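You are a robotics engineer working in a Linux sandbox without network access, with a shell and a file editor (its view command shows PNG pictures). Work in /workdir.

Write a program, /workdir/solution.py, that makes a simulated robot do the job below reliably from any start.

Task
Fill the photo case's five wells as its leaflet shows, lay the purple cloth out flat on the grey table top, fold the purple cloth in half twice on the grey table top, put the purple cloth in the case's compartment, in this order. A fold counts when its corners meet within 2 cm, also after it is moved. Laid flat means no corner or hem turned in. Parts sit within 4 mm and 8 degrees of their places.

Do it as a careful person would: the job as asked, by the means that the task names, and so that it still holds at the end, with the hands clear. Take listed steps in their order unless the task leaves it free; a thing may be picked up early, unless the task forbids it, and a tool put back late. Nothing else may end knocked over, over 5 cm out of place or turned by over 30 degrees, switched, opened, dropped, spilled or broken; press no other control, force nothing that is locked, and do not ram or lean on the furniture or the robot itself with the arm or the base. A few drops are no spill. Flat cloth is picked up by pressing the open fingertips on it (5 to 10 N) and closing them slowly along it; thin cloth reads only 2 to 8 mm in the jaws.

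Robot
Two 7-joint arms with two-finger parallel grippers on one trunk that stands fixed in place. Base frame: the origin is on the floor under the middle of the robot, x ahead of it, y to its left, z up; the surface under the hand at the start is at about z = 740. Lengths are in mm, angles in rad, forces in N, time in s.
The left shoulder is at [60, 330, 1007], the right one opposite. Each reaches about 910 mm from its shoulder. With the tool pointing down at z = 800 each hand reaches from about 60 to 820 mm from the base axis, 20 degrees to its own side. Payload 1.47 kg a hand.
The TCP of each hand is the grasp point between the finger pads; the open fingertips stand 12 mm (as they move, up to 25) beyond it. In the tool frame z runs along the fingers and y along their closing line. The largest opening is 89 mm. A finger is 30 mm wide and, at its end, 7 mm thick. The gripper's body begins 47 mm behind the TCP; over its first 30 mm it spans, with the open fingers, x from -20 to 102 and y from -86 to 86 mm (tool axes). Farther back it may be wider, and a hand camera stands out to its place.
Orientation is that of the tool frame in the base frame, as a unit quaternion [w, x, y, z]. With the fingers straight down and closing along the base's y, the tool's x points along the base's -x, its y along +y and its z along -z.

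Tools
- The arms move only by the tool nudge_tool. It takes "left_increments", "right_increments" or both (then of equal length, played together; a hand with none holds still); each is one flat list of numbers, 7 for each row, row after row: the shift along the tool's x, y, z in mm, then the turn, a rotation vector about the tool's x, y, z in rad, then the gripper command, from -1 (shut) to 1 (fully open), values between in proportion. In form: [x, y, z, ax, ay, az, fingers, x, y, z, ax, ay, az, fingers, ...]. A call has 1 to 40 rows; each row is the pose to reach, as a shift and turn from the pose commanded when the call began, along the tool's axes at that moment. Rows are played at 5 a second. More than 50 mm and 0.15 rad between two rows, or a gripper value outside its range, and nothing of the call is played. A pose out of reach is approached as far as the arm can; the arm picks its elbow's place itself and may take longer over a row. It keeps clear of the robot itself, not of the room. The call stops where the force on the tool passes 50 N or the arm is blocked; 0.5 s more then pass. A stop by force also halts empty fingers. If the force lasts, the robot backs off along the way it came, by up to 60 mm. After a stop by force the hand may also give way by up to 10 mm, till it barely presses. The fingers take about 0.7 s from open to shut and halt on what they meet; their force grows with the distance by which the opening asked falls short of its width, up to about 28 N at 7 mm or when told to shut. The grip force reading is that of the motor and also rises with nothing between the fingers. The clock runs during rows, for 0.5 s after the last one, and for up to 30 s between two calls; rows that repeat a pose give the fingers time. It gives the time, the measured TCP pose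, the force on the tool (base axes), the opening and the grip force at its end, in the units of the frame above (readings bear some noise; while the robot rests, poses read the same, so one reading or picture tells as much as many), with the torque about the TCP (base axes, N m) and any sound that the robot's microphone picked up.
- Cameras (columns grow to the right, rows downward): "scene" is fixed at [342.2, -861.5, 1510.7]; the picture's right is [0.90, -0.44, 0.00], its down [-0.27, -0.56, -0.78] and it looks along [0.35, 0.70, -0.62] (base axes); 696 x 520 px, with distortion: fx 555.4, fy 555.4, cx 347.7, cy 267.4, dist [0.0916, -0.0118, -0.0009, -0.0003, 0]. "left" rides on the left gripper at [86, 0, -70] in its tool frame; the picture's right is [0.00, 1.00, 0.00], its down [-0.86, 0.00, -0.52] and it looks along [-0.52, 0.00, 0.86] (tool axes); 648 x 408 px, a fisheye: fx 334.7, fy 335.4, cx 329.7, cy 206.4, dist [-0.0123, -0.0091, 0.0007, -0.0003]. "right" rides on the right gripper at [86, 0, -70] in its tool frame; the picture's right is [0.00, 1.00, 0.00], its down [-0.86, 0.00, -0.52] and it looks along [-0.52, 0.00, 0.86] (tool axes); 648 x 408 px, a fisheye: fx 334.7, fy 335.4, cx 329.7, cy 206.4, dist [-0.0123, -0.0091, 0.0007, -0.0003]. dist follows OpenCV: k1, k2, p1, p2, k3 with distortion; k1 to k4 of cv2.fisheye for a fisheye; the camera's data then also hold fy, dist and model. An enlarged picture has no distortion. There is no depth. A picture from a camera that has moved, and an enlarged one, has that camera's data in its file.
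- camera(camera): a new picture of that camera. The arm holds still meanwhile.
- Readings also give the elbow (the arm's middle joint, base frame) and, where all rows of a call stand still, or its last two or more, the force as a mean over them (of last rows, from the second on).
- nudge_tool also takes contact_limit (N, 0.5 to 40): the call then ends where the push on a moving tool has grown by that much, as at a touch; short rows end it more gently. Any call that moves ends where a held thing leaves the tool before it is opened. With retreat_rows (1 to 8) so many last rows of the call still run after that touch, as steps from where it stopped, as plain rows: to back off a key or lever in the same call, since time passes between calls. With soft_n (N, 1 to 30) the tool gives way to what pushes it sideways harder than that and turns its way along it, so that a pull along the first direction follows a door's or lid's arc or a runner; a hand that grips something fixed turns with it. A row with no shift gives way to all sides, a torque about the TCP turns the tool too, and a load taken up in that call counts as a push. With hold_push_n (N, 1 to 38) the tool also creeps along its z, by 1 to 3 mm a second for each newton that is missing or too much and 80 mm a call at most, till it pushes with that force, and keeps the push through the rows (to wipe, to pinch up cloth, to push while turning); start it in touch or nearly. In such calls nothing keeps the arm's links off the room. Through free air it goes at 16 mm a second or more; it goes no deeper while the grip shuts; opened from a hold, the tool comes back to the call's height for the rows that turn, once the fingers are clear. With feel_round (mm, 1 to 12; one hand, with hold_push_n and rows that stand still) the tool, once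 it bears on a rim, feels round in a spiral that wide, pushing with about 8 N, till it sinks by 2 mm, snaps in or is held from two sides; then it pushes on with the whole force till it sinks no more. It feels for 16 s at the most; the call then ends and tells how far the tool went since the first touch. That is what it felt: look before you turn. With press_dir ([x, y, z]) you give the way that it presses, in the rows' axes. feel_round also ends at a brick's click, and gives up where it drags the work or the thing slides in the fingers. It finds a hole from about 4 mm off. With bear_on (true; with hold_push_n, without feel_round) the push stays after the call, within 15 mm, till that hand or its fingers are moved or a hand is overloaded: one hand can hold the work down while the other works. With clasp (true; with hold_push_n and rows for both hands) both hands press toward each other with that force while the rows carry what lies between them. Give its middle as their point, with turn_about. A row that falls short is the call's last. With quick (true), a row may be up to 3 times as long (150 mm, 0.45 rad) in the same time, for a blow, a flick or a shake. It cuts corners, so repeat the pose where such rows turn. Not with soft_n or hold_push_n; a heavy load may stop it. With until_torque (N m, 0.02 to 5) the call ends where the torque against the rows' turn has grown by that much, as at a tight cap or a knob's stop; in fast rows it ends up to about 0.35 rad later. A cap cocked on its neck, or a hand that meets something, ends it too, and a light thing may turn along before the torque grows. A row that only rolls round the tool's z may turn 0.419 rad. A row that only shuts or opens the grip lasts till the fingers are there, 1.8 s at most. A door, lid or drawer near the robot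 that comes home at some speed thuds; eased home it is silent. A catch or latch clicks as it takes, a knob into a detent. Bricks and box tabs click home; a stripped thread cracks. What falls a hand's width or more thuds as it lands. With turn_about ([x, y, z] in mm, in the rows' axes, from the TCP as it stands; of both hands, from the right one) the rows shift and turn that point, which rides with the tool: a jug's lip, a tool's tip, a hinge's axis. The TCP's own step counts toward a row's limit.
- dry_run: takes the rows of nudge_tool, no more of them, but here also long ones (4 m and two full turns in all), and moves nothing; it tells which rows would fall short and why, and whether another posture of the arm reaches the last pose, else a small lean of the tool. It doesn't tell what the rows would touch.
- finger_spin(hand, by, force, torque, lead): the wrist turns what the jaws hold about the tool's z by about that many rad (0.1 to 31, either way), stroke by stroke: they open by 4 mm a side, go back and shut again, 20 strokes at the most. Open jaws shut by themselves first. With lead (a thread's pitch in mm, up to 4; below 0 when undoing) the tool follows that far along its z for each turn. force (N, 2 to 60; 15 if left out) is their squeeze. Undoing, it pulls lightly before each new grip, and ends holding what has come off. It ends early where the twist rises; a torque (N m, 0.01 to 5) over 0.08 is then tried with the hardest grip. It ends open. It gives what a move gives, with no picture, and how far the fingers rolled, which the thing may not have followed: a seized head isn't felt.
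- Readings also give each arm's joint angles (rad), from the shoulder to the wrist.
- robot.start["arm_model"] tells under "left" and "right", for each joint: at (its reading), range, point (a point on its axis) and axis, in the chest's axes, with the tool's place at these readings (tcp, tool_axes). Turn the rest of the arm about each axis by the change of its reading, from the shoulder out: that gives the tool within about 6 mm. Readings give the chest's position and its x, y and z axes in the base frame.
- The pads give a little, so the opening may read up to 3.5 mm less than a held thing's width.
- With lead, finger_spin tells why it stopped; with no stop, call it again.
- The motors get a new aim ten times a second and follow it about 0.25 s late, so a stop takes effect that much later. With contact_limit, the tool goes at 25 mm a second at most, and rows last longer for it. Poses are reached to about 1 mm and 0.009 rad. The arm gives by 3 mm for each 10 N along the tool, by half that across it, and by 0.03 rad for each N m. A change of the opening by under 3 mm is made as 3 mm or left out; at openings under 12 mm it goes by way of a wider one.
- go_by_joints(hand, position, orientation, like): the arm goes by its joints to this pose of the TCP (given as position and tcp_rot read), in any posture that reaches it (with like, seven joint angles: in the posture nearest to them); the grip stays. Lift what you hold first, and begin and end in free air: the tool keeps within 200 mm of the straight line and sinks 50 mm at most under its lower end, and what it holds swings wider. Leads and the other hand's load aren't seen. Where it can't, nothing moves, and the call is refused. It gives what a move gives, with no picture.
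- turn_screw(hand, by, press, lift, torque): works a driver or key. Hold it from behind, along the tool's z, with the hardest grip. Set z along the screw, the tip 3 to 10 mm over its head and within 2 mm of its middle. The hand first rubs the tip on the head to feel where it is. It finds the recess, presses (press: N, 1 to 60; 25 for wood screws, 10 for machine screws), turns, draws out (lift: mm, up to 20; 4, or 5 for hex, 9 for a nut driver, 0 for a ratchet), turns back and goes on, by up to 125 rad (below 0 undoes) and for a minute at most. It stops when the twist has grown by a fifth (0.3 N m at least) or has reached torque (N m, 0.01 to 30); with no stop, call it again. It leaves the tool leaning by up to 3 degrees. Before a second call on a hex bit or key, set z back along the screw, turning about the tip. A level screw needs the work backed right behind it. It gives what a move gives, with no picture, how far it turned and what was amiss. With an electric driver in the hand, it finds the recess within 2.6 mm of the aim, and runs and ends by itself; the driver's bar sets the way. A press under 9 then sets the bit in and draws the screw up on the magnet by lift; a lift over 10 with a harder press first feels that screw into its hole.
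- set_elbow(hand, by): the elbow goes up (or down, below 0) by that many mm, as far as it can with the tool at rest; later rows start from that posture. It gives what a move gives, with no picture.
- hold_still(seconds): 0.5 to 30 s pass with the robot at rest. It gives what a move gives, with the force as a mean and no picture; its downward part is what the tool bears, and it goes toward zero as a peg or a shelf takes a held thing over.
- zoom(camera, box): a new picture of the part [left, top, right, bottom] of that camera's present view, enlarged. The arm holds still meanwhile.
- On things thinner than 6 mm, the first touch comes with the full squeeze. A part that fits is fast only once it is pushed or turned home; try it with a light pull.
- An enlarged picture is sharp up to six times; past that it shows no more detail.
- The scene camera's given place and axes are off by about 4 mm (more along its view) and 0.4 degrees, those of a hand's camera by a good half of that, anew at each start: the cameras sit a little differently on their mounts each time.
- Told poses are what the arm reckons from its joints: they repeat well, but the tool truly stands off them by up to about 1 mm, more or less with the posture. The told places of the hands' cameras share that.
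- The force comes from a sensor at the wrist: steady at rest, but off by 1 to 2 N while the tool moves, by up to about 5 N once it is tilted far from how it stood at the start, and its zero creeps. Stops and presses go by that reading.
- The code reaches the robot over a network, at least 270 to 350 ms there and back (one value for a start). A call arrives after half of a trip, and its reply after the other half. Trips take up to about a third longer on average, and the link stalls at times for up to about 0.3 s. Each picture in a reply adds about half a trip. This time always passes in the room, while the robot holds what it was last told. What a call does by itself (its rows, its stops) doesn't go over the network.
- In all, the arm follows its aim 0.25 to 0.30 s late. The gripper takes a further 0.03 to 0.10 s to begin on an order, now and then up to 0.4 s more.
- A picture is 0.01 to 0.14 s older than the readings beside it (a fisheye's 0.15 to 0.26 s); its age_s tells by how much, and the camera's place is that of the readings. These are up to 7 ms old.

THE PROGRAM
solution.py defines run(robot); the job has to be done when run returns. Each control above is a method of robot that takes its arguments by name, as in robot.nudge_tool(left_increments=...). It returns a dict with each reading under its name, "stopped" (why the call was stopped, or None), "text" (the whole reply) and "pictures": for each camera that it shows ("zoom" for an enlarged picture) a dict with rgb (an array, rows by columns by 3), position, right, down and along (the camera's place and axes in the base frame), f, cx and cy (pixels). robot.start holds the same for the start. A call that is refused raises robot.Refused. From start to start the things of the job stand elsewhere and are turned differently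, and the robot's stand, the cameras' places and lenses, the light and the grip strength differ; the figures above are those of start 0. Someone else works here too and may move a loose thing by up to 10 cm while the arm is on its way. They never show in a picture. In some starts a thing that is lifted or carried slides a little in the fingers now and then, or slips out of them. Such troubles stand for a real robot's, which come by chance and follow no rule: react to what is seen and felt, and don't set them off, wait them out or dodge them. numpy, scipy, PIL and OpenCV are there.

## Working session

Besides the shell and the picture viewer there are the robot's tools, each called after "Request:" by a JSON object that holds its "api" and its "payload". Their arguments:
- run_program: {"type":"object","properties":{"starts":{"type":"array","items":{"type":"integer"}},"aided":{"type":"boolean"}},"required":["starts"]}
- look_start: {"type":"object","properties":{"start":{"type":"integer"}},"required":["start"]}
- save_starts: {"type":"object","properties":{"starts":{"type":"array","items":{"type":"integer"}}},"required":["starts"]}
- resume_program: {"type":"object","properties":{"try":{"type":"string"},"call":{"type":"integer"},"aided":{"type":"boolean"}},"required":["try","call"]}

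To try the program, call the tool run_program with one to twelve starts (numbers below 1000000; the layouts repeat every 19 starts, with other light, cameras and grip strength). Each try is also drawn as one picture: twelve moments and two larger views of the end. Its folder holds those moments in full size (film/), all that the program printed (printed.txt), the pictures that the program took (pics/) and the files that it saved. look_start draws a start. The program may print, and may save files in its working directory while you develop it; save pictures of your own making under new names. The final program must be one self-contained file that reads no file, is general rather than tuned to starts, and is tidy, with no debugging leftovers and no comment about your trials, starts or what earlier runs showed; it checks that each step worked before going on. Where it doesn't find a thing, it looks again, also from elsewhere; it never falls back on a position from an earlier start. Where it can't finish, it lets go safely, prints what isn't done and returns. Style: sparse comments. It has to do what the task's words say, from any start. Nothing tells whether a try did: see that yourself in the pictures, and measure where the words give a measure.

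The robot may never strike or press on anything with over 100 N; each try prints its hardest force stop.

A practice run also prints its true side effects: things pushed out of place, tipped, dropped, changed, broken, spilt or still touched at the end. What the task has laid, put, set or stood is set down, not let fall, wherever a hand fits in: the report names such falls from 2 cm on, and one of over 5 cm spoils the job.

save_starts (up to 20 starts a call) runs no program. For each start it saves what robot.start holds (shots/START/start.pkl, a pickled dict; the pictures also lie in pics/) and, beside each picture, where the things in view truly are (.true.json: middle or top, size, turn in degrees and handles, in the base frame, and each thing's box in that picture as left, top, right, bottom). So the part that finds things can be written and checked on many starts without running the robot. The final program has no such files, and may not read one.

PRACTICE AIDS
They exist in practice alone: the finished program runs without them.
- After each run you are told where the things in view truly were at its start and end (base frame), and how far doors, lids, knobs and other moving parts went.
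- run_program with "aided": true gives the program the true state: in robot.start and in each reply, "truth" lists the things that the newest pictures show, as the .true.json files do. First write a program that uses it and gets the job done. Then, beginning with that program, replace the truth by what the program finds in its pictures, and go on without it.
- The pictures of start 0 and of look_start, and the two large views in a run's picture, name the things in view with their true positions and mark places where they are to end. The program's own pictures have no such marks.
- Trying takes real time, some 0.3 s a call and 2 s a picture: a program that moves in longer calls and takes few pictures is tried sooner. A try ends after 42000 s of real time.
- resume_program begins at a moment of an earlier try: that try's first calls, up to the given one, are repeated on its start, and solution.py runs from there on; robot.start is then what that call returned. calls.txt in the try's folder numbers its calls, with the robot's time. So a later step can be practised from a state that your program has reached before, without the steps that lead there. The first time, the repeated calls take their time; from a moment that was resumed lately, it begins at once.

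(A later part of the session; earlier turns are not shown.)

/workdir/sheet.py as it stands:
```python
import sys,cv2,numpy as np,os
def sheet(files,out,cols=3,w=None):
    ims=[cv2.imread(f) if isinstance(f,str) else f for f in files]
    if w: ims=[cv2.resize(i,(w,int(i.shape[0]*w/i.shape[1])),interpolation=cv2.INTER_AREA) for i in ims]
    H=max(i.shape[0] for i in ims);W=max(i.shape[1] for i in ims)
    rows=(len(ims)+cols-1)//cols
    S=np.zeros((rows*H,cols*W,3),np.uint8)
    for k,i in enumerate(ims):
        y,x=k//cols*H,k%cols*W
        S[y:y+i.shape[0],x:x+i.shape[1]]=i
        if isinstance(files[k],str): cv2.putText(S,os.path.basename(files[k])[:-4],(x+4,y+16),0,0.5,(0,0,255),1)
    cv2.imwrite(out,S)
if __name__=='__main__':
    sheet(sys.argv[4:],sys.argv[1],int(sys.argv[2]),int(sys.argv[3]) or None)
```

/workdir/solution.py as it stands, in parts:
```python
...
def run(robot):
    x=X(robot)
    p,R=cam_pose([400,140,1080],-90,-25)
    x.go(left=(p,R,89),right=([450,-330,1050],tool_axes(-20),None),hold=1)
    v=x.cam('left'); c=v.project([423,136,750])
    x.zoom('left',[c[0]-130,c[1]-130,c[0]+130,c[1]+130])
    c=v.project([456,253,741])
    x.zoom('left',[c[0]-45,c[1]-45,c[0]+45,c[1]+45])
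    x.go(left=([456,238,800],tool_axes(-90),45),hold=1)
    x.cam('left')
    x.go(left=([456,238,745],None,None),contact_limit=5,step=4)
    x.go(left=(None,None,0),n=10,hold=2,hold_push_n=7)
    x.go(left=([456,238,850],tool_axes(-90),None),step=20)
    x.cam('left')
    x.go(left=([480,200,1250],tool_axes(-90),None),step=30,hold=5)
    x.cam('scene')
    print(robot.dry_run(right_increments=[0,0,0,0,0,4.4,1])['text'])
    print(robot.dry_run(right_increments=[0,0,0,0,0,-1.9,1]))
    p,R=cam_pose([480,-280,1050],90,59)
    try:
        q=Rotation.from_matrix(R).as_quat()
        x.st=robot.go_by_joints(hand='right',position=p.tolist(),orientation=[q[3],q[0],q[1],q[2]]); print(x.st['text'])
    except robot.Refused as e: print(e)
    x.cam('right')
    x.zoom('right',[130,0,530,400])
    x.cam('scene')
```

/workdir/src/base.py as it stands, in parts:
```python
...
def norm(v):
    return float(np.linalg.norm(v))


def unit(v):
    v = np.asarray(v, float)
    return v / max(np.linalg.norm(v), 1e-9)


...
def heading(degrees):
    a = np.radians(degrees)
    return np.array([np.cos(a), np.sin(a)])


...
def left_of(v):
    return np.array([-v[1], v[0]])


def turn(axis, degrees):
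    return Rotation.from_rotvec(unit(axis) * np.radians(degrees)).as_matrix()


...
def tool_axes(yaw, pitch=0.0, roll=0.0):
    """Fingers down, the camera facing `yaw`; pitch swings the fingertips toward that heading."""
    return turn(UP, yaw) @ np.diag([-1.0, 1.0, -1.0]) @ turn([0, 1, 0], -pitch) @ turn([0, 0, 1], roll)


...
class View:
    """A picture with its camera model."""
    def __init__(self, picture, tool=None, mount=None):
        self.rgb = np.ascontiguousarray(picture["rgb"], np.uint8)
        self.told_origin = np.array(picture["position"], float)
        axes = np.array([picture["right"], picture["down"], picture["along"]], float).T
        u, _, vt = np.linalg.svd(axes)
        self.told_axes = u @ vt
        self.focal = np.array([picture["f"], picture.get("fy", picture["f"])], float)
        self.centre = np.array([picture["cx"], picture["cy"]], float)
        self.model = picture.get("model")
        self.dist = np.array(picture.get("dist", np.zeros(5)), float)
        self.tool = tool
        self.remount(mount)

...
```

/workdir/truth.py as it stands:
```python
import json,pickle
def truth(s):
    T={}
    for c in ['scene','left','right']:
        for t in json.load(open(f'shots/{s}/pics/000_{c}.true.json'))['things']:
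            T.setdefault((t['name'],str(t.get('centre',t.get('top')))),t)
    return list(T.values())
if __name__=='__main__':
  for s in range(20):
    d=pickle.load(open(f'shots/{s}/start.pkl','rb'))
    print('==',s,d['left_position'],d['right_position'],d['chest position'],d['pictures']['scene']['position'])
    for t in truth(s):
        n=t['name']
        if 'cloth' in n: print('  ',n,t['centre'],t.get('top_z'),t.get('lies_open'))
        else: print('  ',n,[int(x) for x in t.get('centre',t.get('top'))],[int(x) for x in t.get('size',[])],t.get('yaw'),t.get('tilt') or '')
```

View /workdir/v/a.png

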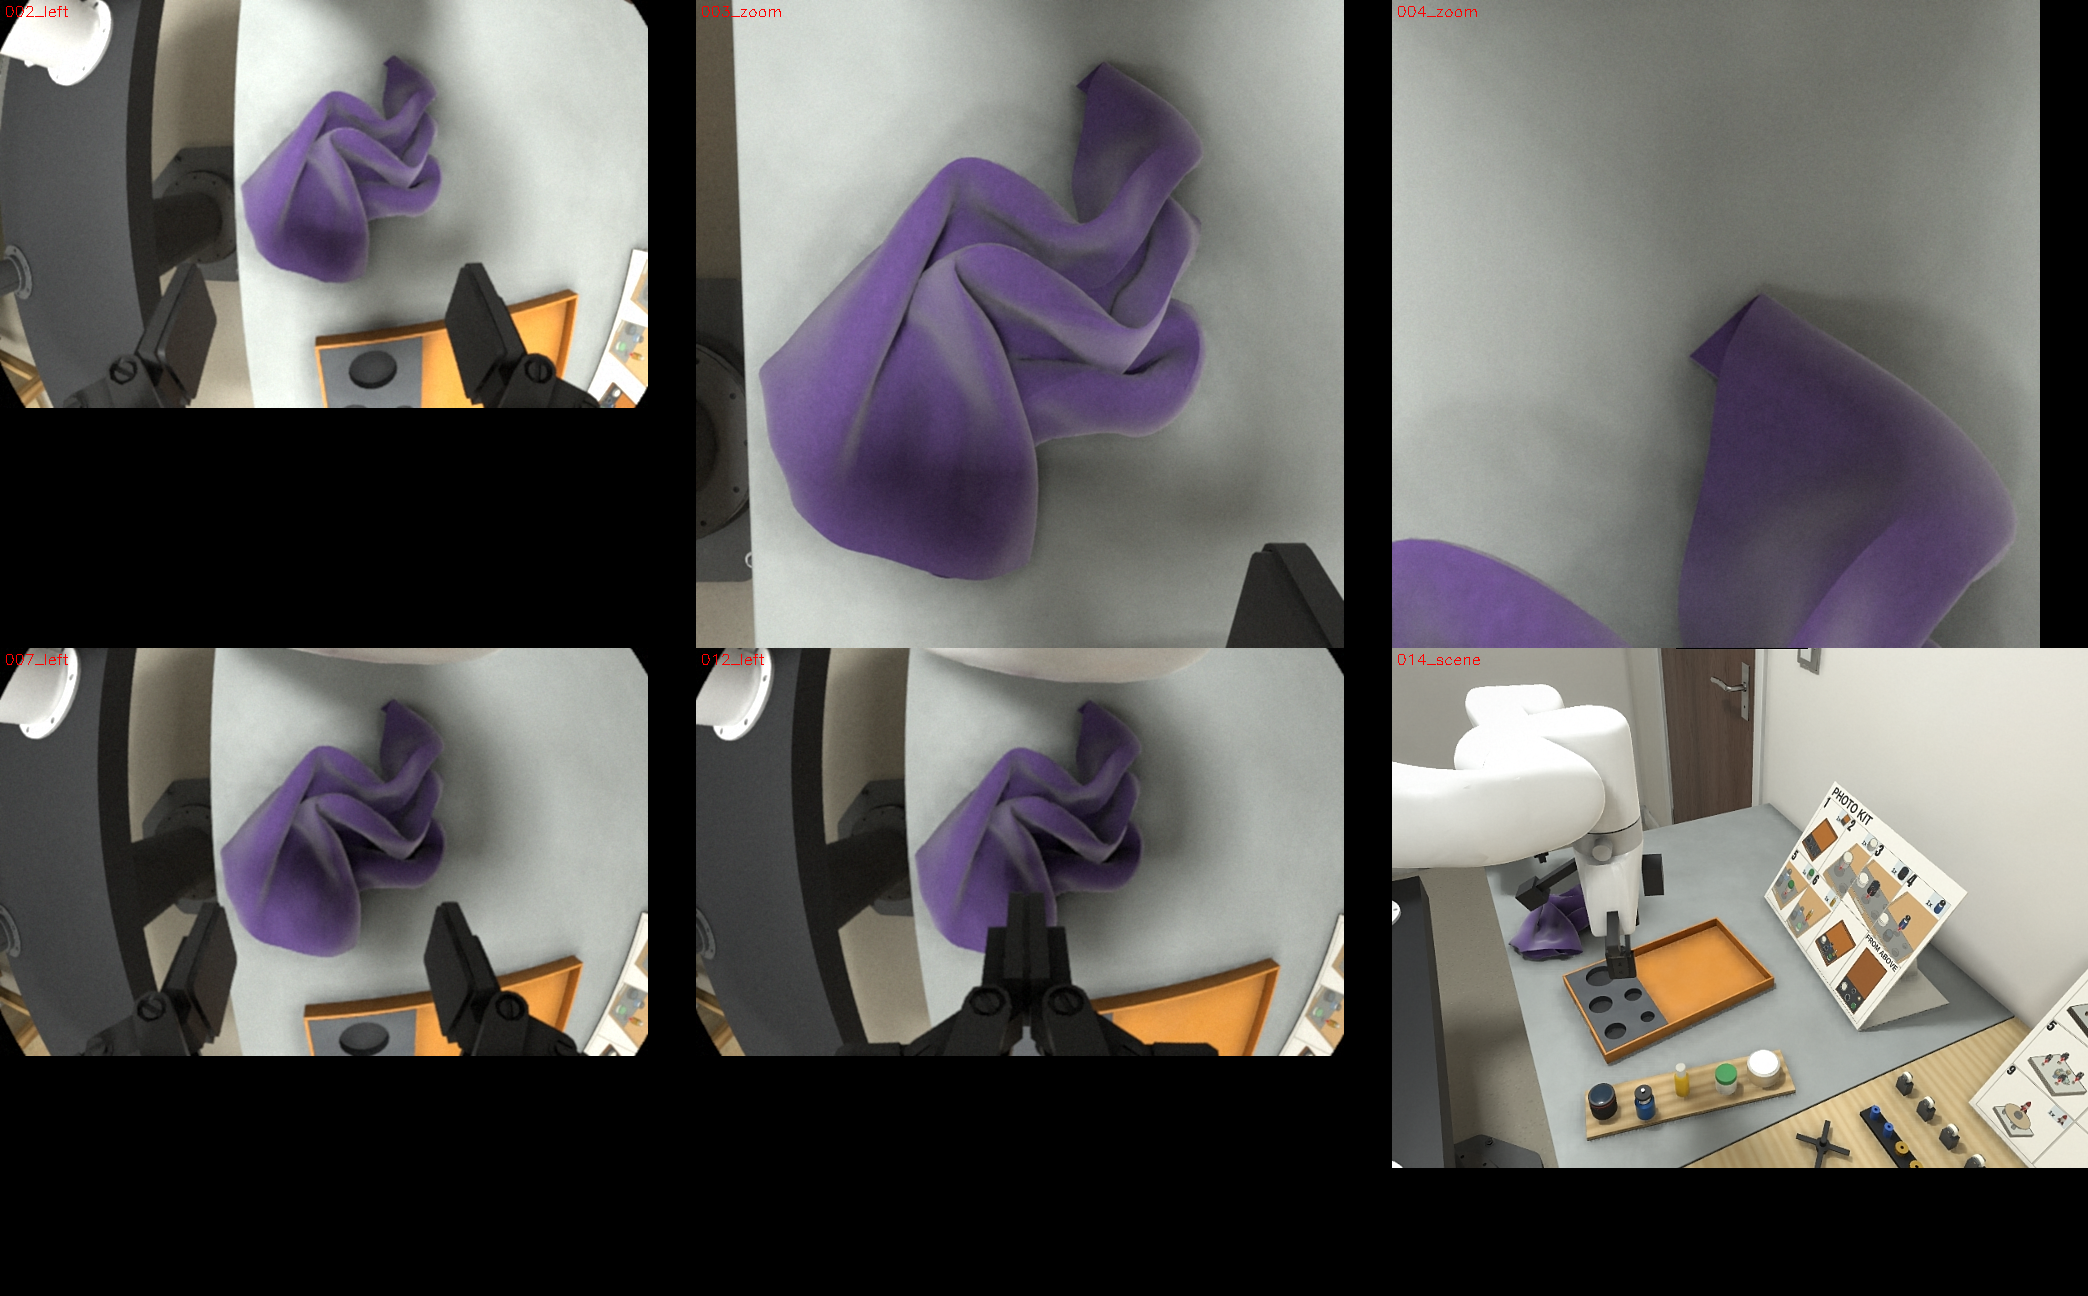

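```bash
cd /workdir
cat > src/motion.py <<'E'


# ---------------------------------------------------------------- motion

class Kinematics:
    """One arm, solved for the posture with its elbow straight up."""

    FREE = [0, 1, 3, 4, 5]

    def __init__(self, model, chest):
        self.rest = np.array(model["at"], float)
        self.points = np.array(model["point"], float) + chest
        self.axes = np.array([unit(a) for a in model["axis"]])
        self.tcp = np.array(model["tcp"], float) + chest
        self.tool = np.array(model["tool_axes"], float).T
        self.shoulder = self.points[0]
        self.roll_sense = np.sign(self.axes[6] @ self.tool[:, 2])

    def forward(self, joints):
        turns = Rotation.from_rotvec(self.axes * (joints - self.rest)[:, None]).as_matrix()
        rot, shift = np.eye(3), np.zeros(3)
        points, axes = np.zeros((7, 3)), np.zeros((7, 3))
        for i in range(7):
            points[i], axes[i] = rot @ self.points[i] + shift, rot @ self.axes[i]
            rot = rot @ turns[i]
            shift = points[i] - rot @ self.points[i]
        return rot @ self.tcp + shift, rot @ self.tool, points, axes

    def solve(self, position, rot):
        wrist = position - 240 * rot[:, 2] - self.shoulder
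        joints = np.array([np.arctan2(wrist[1], wrist[0]) * self.axes[0, 2], 0, 0, 2.0, 0, 1.2, 0])
        for _ in range(40):
            tcp, tool, points, axes = self.forward(joints)
            error = np.r_[(position - tcp) / 300, np.cross(tool[:, 2], rot[:, 2])]
            if norm(error) < 2e-3:
                roll = np.arctan2(rot[:, 0] @ tool[:, 1], rot[:, 0] @ tool[:, 0])
                joints[6] = roll * self.roll_sense
                return joints
            swing = axes - np.outer(axes @ tool[:, 2], tool[:, 2])
            jacobian = np.c_[np.cross(axes, tcp - points) / 300, swing][self.FREE].T
            step = np.linalg.solve(jacobian.T @ jacobian + 2e-3 * np.eye(5), jacobian.T @ error)
            joints[self.FREE] += step * min(1.0, 0.4 / max(np.abs(step).max(), 1e-9))
        return None

    def ease(self, position, rot):
        """How many radians the posture keeps from joint ends and singularities; below 0 is bad."""
        q = self.solve(np.asarray(position, float), rot)
        if q is None:
            return -9.0
        return min(2.95 - abs(q[6]), q[5] - 0.25, 2.45 - q[5], 1.9 - abs(q[4]), q[3] - 0.6, 2.95 - q[3])


class Hand:
    def __init__(self, side, start):
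        self.side = side
        self.kin = Kinematics(start["arm_model"][side], np.array(start["chest position"]))
        self.mount = np.zeros(6)
        self.read(start)
        self.opening = self.width

    def read(self, reply):
        w, x, y, z = reply[self.side + "_tcp_rot"]
        self.rot = Rotation.from_quat([x, y, z, w]).as_matrix()
        self.pos = np.array(reply[self.side + "_position"], float)
        self.force = np.array(reply[self.side + "_ft_force"], float)
        self.width = float(reply[self.side + "_width"])
        self.joints = np.array(reply[self.side + "_joint angles"], float)

    def turn_between(self, roll_now, rot_from, position, rot_to):
        """Split a turn into a swing of the tool's z and the roll that stays off the wrist's stop."""
        axis = np.cross(rot_from[:, 2], rot_to[:, 2])
        swing = unit(axis) * np.arctan2(norm(axis), rot_from[:, 2] @ rot_to[:, 2])
        swung = Rotation.from_rotvec(swing).as_matrix() @ rot_from
        roll = np.arctan2(rot_to[:, 0] @ swung[:, 1], rot_to[:, 0] @ swung[:, 0])
        sense = self.kin.roll_sense
        goal = self.kin.solve(position, rot_to) if abs(roll) > 0.15 else None
        if goal is not None:
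            roll += 2 * np.pi * np.round((sense * (goal[6] - roll_now) - roll) / (2 * np.pi))
        return swing, roll, roll_now + sense * roll


class Robot:
    """Moves and pictures in the base frame."""

    def __init__(self, api):
        self.api = api
        self.left, self.right = Hand("left", api.start), Hand("right", api.start)
        self.stopped = None
        self.fell_short = False

    def other(self, hand):
        return self.left if hand is self.right else self.right

    def note(self, reply):
        self.left.read(reply)
        self.right.read(reply)
        self.stopped = reply["stopped"]
        self.fell_short = "out of reach" in reply["text"]

    def play(self, tracks, **options):
        """Play rows of (position, axes, opening) per hand; False if a call was cut short."""
        count = len(next(iter(tracks.values())))
        first = 0
        while first < count:
            rows, last = {hand: [] for hand in tracks}, first
            while last < min(count, first + 40):
                steps = {hand: np.r_[hand.rot.T @ (track[last][0] - hand.pos),
                                     Rotation.from_matrix(hand.rot.T @ track[last][1]).as_rotvec(),
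                                     np.clip(2 * track[last][2] / MAX_OPENING - 1, -1, 1)]
                         for hand, track in tracks.items()}
                if max(norm(step[3:6]) for step in steps.values()) > 2.9:
                    break
                for hand, step in steps.items():
                    rows[hand] += np.round(step, 5).tolist()
                    hand.opening = tracks[hand][last][2]
                last += 1
            self.note(self.api.nudge_tool(**{h.side + "_increments": r for h, r in rows.items()}, **options))
            if self.stopped or self.fell_short:
                return False
            first = last
        return True

    def follow(self, paths, speed=200.0, spin=0.62, settle=1, **options):
        """Move hands together through waypoints (position, axes, opening); None keeps a value."""
        tracks = {hand: [] for hand in paths}
        state = {hand: (hand.pos, hand.rot, hand.opening, hand.joints[6]) for hand in paths}
        for index in range(len(next(iter(paths.values())))):
            legs, count = {}, 1
            for hand, path in paths.items():
                pos, rot, opening, wrist = state[hand]
                goal = [old if new is None else new for old, new in zip(state[hand], path[index])]
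                shift = np.asarray(goal[0], float) - pos
                swing, roll, wrist = hand.turn_between(wrist, rot, pos + shift, goal[1])
                legs[hand] = (pos, shift, rot, swing, roll, opening, goal[2] - opening)
                state[hand] = (pos + shift, goal[1], goal[2], wrist)
                count = max(count, int(np.ceil(5 * max(norm(shift) / speed, np.hypot(norm(swing), roll) / spin))))
            for hand, (pos, shift, rot, swing, roll, opening, spread) in legs.items():
                for s in np.arange(1, count + 1) / count:
                    axes = Rotation.from_rotvec(swing * s).as_matrix() @ rot @ turn(UP, np.degrees(roll * s))
                    tracks[hand].append((pos + shift * s, axes, opening + spread * s))
        for track in tracks.values():
            track += track[-1:] * settle
        return self.play(tracks, **options)

    def move(self, hand, position=None, rot=None, opening=None, **options):
        return self.follow({hand: [(position, rot, opening)]}, **options)

    def grip(self, hands, opening, rows=1, settle=1, **options):
        tracks = {hand: [(hand.pos, hand.rot, hand.opening + (opening - hand.opening) * min(1, i / rows))
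                         for i in range(1, rows + settle + 1)] for hand in hands}
        return self.play(tracks, **options)

    def look(self, hand=None):
        name = hand.side if hand else "scene"
        picture = self.api.camera(camera=name)["pictures"][name]
        return View(picture, (hand.pos, hand.rot), hand.mount) if hand else View(picture)

    def zoom(self, hand, box):
        picture = self.api.zoom(camera=hand.side if hand else "scene", box=[float(b) for b in box])
        picture = picture["pictures"]["zoom"]
        return View(picture, (hand.pos, hand.rot), hand.mount) if hand else View(picture)
E
cat > dev.py <<'E'
"""helpers for experiments"""
import sys,time,pickle,os,json
for _f in open('/workdir/src/ORDER').read().split(): exec(compile(open(f'/workdir/src/{_f}.py').read(),_f+'.py','exec'))
class Spy:
    """logs calls; keeps the truth if there is one"""
    def __init__(s,api):
        s._a=api; s.start=dict(api.start); s.Refused=api.Refused; s.n=0; s.truth={}; s.pics=[]; s.state=s.start
        if 'arm_model' not in s.start: s.start['arm_model']=pickle.load(open('/workdir/shots/0/start.pkl','rb'))['arm_model']
        s.log=open('log.txt','w',buffering=1); s._t(s.start); s.t0=time.time()
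        if 'left_position' not in s.start: s.start.update(s.hold_still(seconds=0.5))
    def _t(s,r):
        for t in r.get('truth') or []: s.truth[t['name']]=t
    def say(s,*a): print(*a,file=s.log)
    def __getattr__(s,name):
        def call(**kw):
            t=time.time(); r=getattr(s._a,name)(**kw); s.n+=1; s._t(r)
            opts={k:(len(v)//7 if k.endswith('increments') else np.round(v).tolist() if k=='box' else v) for k,v in kw.items()}
            line=f"[{s.n}] {name} {opts} real={time.time()-t:.1f}/{time.time()-s.t0:.0f}".replace('_increments','').replace("'",'').replace('nudge_tool ','')
            if 'left_position' in r:
                s.state=r
                line+=f" t={r['t']}"
                for h in ('left','right'):
                    if h+'_increments' in kw or kw.get('hand')==h: line+=f" {h[0].upper()}{r[h+'_position']} F{r[h+'_ft_force']} w{r[h+'_width']} q{np.round(r[h+'_joint angles'],1).tolist()}".replace(', ',',')
                extra=[l for l in r['text'].split('\n') if not l.startswith(('left_','right_','t:','chest','left joints','right joints'))]
                if extra: line+=' !! '+str(extra)
            elif name=='dry_run': line+=r['text']
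            for c,p in r.get('pictures',{}).items():
                side=kw.get('camera'); q=dict(p); q['rgb']=cv2.imencode('.png',p['rgb'])[1]
                q.update(n=s.n,side=side,truth=dict(s.truth),tool=[s.state.get(f'{side}_{k}') for k in ('position','tcp_rot','width')])
                os.makedirs('pk',exist_ok=True); pickle.dump(q,open(f'pk/{s.n:03d}.pkl','wb'))
            s.say(line)
            return r
        return call
    def cloth(s):
        t=s.truth['purple cloth']; s.say('   cloth',{k:v for k,v in t.items() if k not in('name','corners')}); return np.array(t['own_corners'])
def cam_pose(cam_at,yaw,pitch):
    R=tool_axes(yaw,pitch); return np.array(cam_at,float)-R@CAMERA_IN_TOOL,R
def load(f):
    q=pickle.load(open(f,'rb')); q['rgb']=cv2.imdecode(q['rgb'],1); tool=None
    if q['tool'][0] is not None:
        w,x,y,z=q['tool'][1]; tool=(np.array(q['tool'][0]),Rotation.from_quat([x,y,z,w]).as_matrix())
    v=View(q,tool); v.truth=q['truth']; v.side=q['side']; v.n=q['n']; v.width=q['tool'][2]; return v
E
echo base motion > src/ORDER
cat > pk.py <<'E'
"""pk.py run cols width [n...]  -> v/a.png"""
import sys,glob,pickle,cv2
from sheet import sheet
d=sorted(glob.glob(f'runs/{sys.argv[1]}*'))[-1]
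ns=[]
for a in sys.argv[4:]:
    ns+=list(range(int(a.split('-')[0]),int(a.split('-')[1])+1)) if '-' in a else [int(a)]
ims=[]
for f in sorted(glob.glob(d+'/pk/*.pkl')):
    if ns and int(f.split('/')[-1][:-4]) not in ns: continue
    q=pickle.load(open(f,'rb'))
    im=cv2.imdecode(q['rgb'],1)[:,:,::-1].copy(); cv2.putText(im,f"{q['n']} {q['side']}",(5,28),0,1,(0,0,255),2); ims.append(im)
sheet(ims,'v/a.png',int(sys.argv[2]),int(sys.argv[3]) or None); print(d,len(ims))
E
cat > t1.py <<'E'
exec(open('dev.py').read())
st=pickle.load(open('shots/0/start.pkl','rb'))
L,R=Hand('left',st),Hand('right',st)
print(R.kin.forward(np.array([1.529, 0.3, -1.503, 2.267, 0.389, 0.892, -1.616]))[:2])
t=time.time()
for h,p,y,pi in [(L,[456,238,745],90,0),(L,[480,200,1250],90,0),(L,[480,100,1300],20,0),(R,[500,300,745],0,0),(R,[600,250,745],0,0),(R,[600,300,745],40,25),(R,[275,-375,770],-90,0),(R,[275,-375,770],-90,45),(R,[275,-375,770],-180,45),(R,[275,-375,770],-30,45),(R,[673,-425,770],-90,0),(R,[400,-300,770],-30,45),(R,[400,-300,770],-30,-45)]:
    q=h.kin.solve(np.array(p,float),tool_axes(y,pi)); print(h.side,p,y,pi,None if q is None else q.round(2))
print(time.time()-t)
E
python3 t1.py
```

```text
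(array([ 500.60325463, -298.980115  ,  879.92811627]), array([[ 1.76789386e-01,  9.84248865e-01, -3.57856385e-05],
       [ 9.84249186e-01, -1.76789204e-01,  3.46653674e-04],
       [ 3.34816958e-04, -9.60565675e-05, -1.00000035e+00]]))
left [456, 238, 745] 90 0 [ 0.23  0.26  0.    2.48 -0.    0.4  -1.34]
left [480, 200, 1250] 90 0 [ 0.3   0.08  0.    1.1  -0.    1.96 -1.27]
left [480, 100, 1300] 20 0 None
right [500, 300, 745] 0 0 None
right [600, 250, 745] 0 0 None
right [600, 300, 745] 40 25 None
right [275, -375, 770] -90 0 [-0.21 -0.41  0.    3.13  0.    0.42 -1.78]
right [275, -375, 770] -90 45 [ 0.39 -0.06  0.    2.92 -0.96  0.92 -0.33]
right [275, -375, 770] -180 45 [-0.12  0.26  0.    2.46 -0.09  1.21 -0.05]
right [275, -375, 770] -30 45 [-0.73 -1.34  0.    3.73 -1.39 -0.15 -1.9 ]
right [673, -425, 770] -90 0 [-0.15  0.74  0.    1.56  0.    0.84 -1.72]
right [400, -300, 770] -30 45 [ 0.3   0.01  0.    2.84 -2.02  0.62 -0.38]
right [400, -300, 770] -30 -45 [-0.11  0.5   0.    2.06  0.3   1.34 -2.91]
0.04317903518676758
```

```bash
cd /workdir; cat > solution.py <<'E'
exec(open('/workdir/dev.py').read())
def run(robot):
    x=Spy(robot); b=Robot(x); L,R=b.left,b.right
    b.follow({L:[([460,238,820],tool_axes(90),45)],R:[([450,-330,1050],tool_axes(-20),None)]})
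    b.look(L)
    b.move(L,[460,238,745],contact_limit=5,speed=25,settle=0)
    b.grip([L],0,rows=10,settle=2,hold_push_n=7)
    b.move(L,[460,238,850],tool_axes(90),speed=100)
    b.look(L); x.cloth()
    b.move(L,[480,200,1260],tool_axes(90),speed=150,settle=5)
    b.look(); x.cloth()
    p,Q=cam_pose([330,-200,1080],50,59)
    b.move(R,p,Q)
    b.look(R); x.cloth()
    b.zoom(R,[130,0,530,400])
    b.move(L,None,tool_axes(180),settle=5)
    b.zoom(R,[130,0,530,400]); x.cloth()
    b.move(R,[400,-300,1050],tool_axes(-20))
    b.follow({L:[([720,220,1200],tool_axes(90),None),([600,220,950],None,None),([450,220,800],None,None),([330,220,775],None,None)]},speed=150)
    b.look(); x.cloth()
    b.grip([L],45,settle=3)
    b.move(L,[330,220,850])
    p,Q=cam_pose([520,200,1150],90,-20)
    b.move(L,p,Q,89)
    b.look(L); x.cloth()
    b.zoom(L,[130,0,530,400])
E
```

```text
(no output)
```

Request:
{"api": "run_program", "payload": {"starts": [0], "aided": true}}

```text
start 0: the program ran to its end; ended at 65 s after 23 calls; force stops 0; side effects: none; picture: runs/004_start0/film.png
truly, at the start (base frame, mm): orange photo case middle [561.0, -133.0, 753.0], turned -84.0 degrees; puck light middle [625.0, -392.0, 765.0], turned -102.0 degrees; macro lens middle [380.0, -341.0, 768.0], turned -102.0 degrees; ball head middle [435.0, -373.0, 777.0], turned 132.0 degrees; putty pot middle [562.0, -387.0, 767.0], turned -48.0 degrees; lens spray middle [497.0, -365.0, 780.0], turned -102.0 degrees; purple cloth middle [423.0, 136.0, 759.0], its own corners [[456.0, 253.0, 741.0], [487.0, 131.0, 741.0], [344.0, 104.0, 741.0], [334.0, 107.0, 741.0]], 25% lying open; grey table top top [699.0, -10.0, 740.0], turned 90.0 degrees; case's compartment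 top [617.0, -127.0, 745.0], turned -84.0 degrees; narrow plywood board middle [510.0, -368.0, 744.0], turned -102.0 degrees; cross coupler middle [645.0, -535.0, 753.0], turned -45.0 degrees; nylon spacer middle [740.0, -530.0, 758.0], turned -90.0 degrees; nylon spacer middle [740.0, -560.0, 758.0], turned -90.0 degrees
truly, at the end (base frame, mm): orange photo case middle [561.0, -133.0, 753.0], turned -84.0 degrees; puck light middle [625.0, -392.0, 765.0], turned -102.0 degrees; macro lens middle [380.0, -341.0, 768.0], turned -102.0 degrees; ball head middle [435.0, -373.0, 777.0], turned 132.0 degrees; putty pot middle [562.0, -387.0, 767.0], turned -48.0 degrees; lens spray middle [497.0, -365.0, 780.0], turned -102.0 degrees; purple cloth middle [559.0, 185.0, 761.0], its own corners [[507.0, 270.0, 741.0], [496.0, 185.0, 741.0], [559.0, 223.0, 741.0], [581.0, 149.0, 747.0]], 21% lying open; grey table top top [699.0, -10.0, 740.0], turned 90.0 degrees; case's compartment top [617.0, -127.0, 745.0], turned -84.0 degrees; narrow plywood board middle [510.0, -368.0, 744.0], turned -102.0 degrees
```

```bash
cd /workdir; cut -c1-330 runs/004_start0/log.txt; python3 pk.py 004 4 450
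```

```text
[1] {left: 14, right: 14} real=4.3/4 t=3.6 L[460.3,237.7,820.1] F[0.0,-0.1,-0.2] w44.7 q[0.5,0.1,-0.3,2.4,0.0,0.6,-1.4] R[449.6,-330.3,1050.4] F[0.4,0.0,-0.1] w88.8 q[1.1,-0.6,-0.9,2.1,-0.4,1.4,-2.4]
[2] camera {camera: left} real=2.2/6
[3] {left: 16, contact_limit: 5} real=11.5/18 t=7.9 L[460.7,237.6,765.7] F[0.0,-0.3,1.5] w44.7 q[0.5,0.2,-0.2,2.5,0.1,0.5,-1.4] !! ["stopped in row 14 (left hand): the force on the tool changed by as much as was asked; the commanded pose now lies on the row's line, as far along as the tool got"]
[4] {left: 12, hold_push_n: 7} real=45.4/63 t=16.2 L[461.7,237.2,766.7] F[0.8,0.2,7.4] w2.4 q[0.5,0.2,-0.2,2.5,0.1,0.5,-1.4]
[5] {left: 6} real=11.7/75 t=18.5 L[458.7,239.0,846.8] F[-0.1,-0.1,-0.2] w2.4 q[0.5,-0.0,-0.2,2.4,-0.0,0.7,-1.3]
[6] camera {camera: left} real=2.7/78
   cloth {'centre': [423.0, 137.0, 763.0], 'top_z': 835.0, 'own_corners': [[448.0, 271.0, 817.0], [489.0, 133.0, 741.0], [344.0, 104.0, 741.0], [335.0, 107.0, 741.0]], 'lies_open': 0.25}
[7] {left: 19} real=23.9/102 t=23.9 L[482.2,200.8,1259.9] F[0.0,-0.1,-0.2] w2.4 q[0.4,0.1,-0.2,1.0,0.0,2.0,-1.3]
[8] camera {camera: scene} real=3.6/105
   cloth {'centre': [488.0, 174.0, 1034.0], 'top_z': 1248.0, 'own_corners': [[472.0, 235.0, 1230.0], [482.0, 231.0, 934.0], [514.0, 207.0, 815.0], [437.0, 187.0, 986.0]], 'lies_open': 0.1}
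[9] {right: 23} real=23.4/129 t=30.1 R[420.4,-215.0,1087.0] F[0.2,-0.3,0.5] w88.8 q[0.5,-0.7,-0.3,2.5,0.2,0.9,0.1]
[10] {right: 20} real=20.8/149 t=35.1 R[396.9,-120.3,1118.0] F[0.4,0.1,0.5] w88.8 q[0.2,-0.9,0.2,2.7,1.1,0.6,2.0]
[11] camera {camera: right} real=2.6/152
   cloth {'centre': [484.0, 173.0, 1034.0], 'top_z': 1248.0, 'own_corners': [[471.0, 234.0, 1230.0], [469.0, 226.0, 933.0], [497.0, 211.0, 815.0], [431.0, 176.0, 987.0]], 'lies_open': 0.1}
[12] zoom {camera: right, box: [130.0, 0.0, 530.0, 400.0]} real=3.9/156
[13] {left: 18} real=23.1/179 t=40.9 L[482.4,200.9,1259.6] F[0.0,-0.3,-0.2] w2.4 q[0.5,0.1,-0.2,1.0,0.0,2.0,0.3]
[14] zoom {camera: right, box: [130.0, 0.0, 530.0, 400.0]} real=3.3/182
   cloth {'centre': [509.0, 203.0, 1032.0], 'top_z': 1247.0, 'own_corners': [[447.0, 190.0, 1231.0], [457.0, 185.0, 930.0], [470.0, 215.0, 813.0], [508.0, 150.0, 984.0]], 'lies_open': 0.1}
[15] {right: 24} real=32.0/214 t=47.2 R[397.9,-223.2,1078.7] F[0.5,-0.1,0.2] w88.8 q[0.6,-0.8,-0.3,2.5,0.0,1.0,-0.3]
[16] {right: 19} real=26.5/241 t=51.9 R[400.3,-299.7,1050.6] F[0.1,0.0,0.3] w88.8 q[1.1,-0.7,-0.7,2.2,-0.5,1.5,-2.2]
[17] {left: 37} real=11.2/252 t=54.1 L[558.2,207.5,1239.7] F[0.3,0.0,-0.1] w2.4 q[0.3,0.6,-0.2,0.3,0.1,2.2,-0.3] !! ['left hand out of reach, approached as far as the arm can: row 5 (row 5: the arm is stretched; short by 16.0 mm and 0.105 rad)']
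[18] camera {camera: scene} real=3.2/255
   cloth {'centre': [582.0, 195.0, 1012.0], 'top_z': 1227.0, 'own_corners': [[522.0, 214.0, 1211.0], [527.0, 203.0, 911.0], [550.0, 223.0, 793.0], [560.0, 150.0, 964.0]], 'lies_open': 0.1}
[19] {left: 4} real=9.9/265 t=57.0 L[558.3,207.4,1240.0] F[-0.2,-0.1,0.2] w44.7 q[0.3,0.6,-0.2,0.3,0.1,2.2,-0.3]
[20] {left: 13} real=5.6/271 t=61.0 L[329.6,220.6,849.1] F[-0.1,-0.2,0.3] w44.7 q[0.5,-0.4,-0.2,2.8,-0.1,0.7,-0.0]
[21] {left: 10} real=4.2/275 t=63.9 L[520.6,257.6,1055.3] F[-0.2,-0.2,0.0] w88.8 q[0.7,-0.1,-0.7,1.9,0.3,1.3,-1.6]
[22] camera {camera: left} real=1.5/276
   cloth {'centre': [559.0, 185.0, 761.0], 'top_z': 821.0, 'own_corners': [[507.0, 270.0, 741.0], [496.0, 185.0, 741.0], [559.0, 223.0, 741.0], [581.0, 149.0, 747.0]], 'lies_open': 0.21}
[23] zoom {camera: left, box: [130.0, 0.0, 530.0, 400.0]} real=1.5/278
runs/004_start0 9
```

View /workdir/v/a.png

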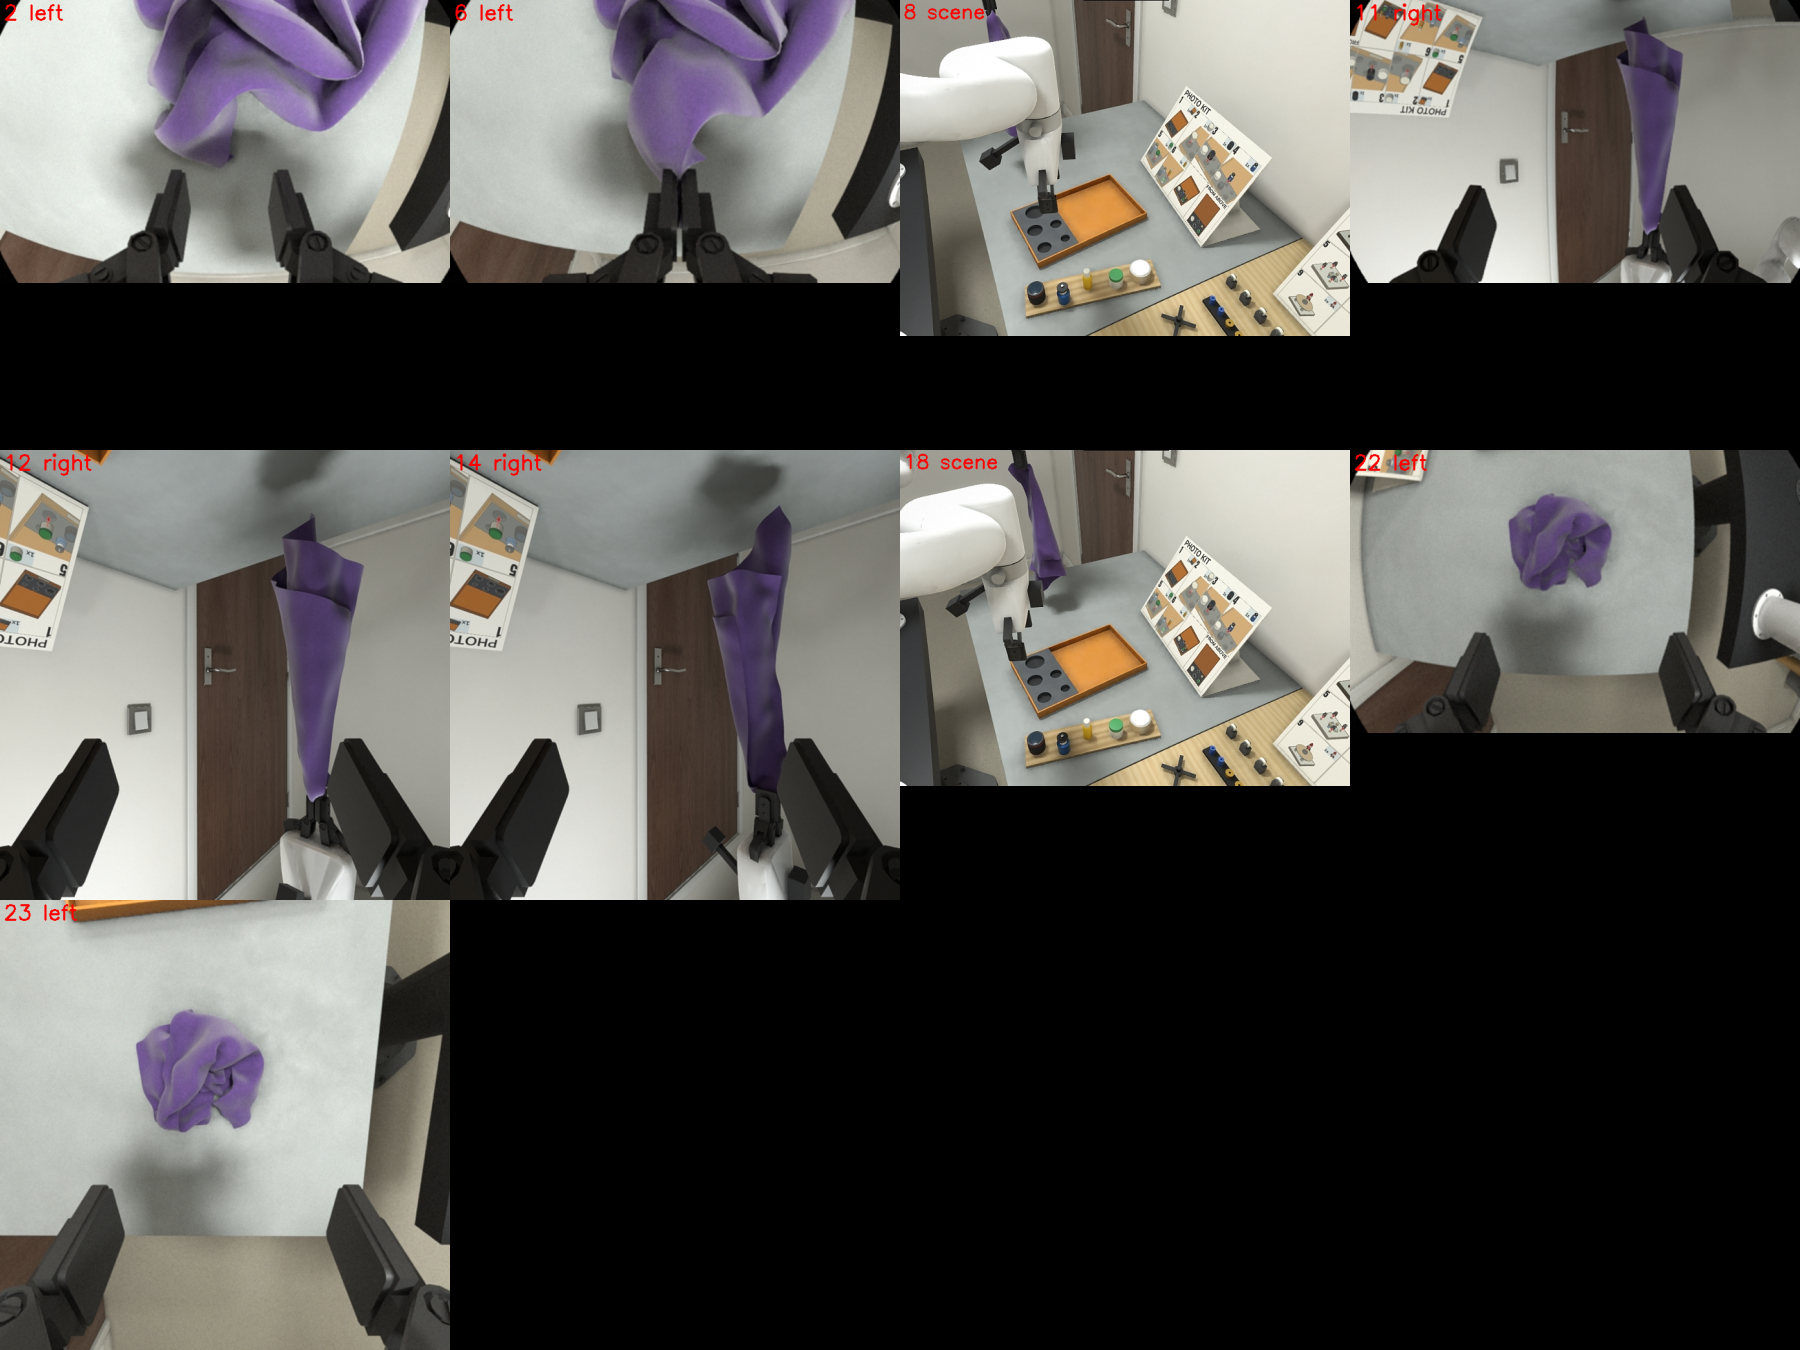

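```bash
cd /workdir; which gcc g++ cc clang; python3 -c "import numba" ; python3 -c "import matplotlib"; python3 -c "import torch"
cat > t2.py <<'E'
exec(open('dev.py').read())
from truth import truth
from sheet import sheet
ims=[]
for s in range(19):
    im=np.full((280,320,3),255,np.uint8)
    f=lambda p:(int(140-p[1]/4),int(280-p[0]/4))
    for t in truth(s):
        if 'size' in t:
            c=np.array(t.get('centre',t.get('top')))[:2];a=heading(t['yaw']);b=left_of(a);w,h=t['size'][:2]
            cv2.polylines(im,[np.array([f(c+a*w/2*i+b*h/2*j) for i,j in[(1,1),(1,-1),(-1,-1),(-1,1)]])],True,(0,0,0))
        else: cv2.polylines(im,[np.array([f(p) for p in t['corners']])],True,(200,0,200))
    for r in(706,800): cv2.circle(im,f([60,-330]),r//4,(0,0,255)); cv2.circle(im,f([60,330]),r//4,(255,0,0))
    cv2.rectangle(im,(240,5),(315,80),(200,0,200))
    cv2.putText(im,str(s),(5,20),0,.7,(0,0,255),2); ims.append(im)
sheet(ims,'v/a.png',5)
E
python3 t2.py
```

```text
which: no gcc in (/usr/local/sbin:/usr/local/bin:/usr/sbin:/usr/bin:/sbin:/bin)
which: no g++ in (/usr/local/sbin:/usr/local/bin:/usr/sbin:/usr/bin:/sbin:/bin)
which: no cc in (/usr/local/sbin:/usr/local/bin:/usr/sbin:/usr/bin:/sbin:/bin)
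which: no clang in (/usr/local/sbin:/usr/local/bin:/usr/sbin:/usr/bin:/sbin:/bin)
Traceback (most recent call last):
  File "<string>", line 1, in <module>
    import numba
ModuleNotFoundError: No module named 'numba'
Traceback (most recent call last):
  File "<string>", line 1, in <module>
    import matplotlib
ModuleNotFoundError: No module named 'matplotlib'
Traceback (most recent call last):
  File "<string>", line 1, in <module>
    import torch
ModuleNotFoundError: No module named 'torch'
```

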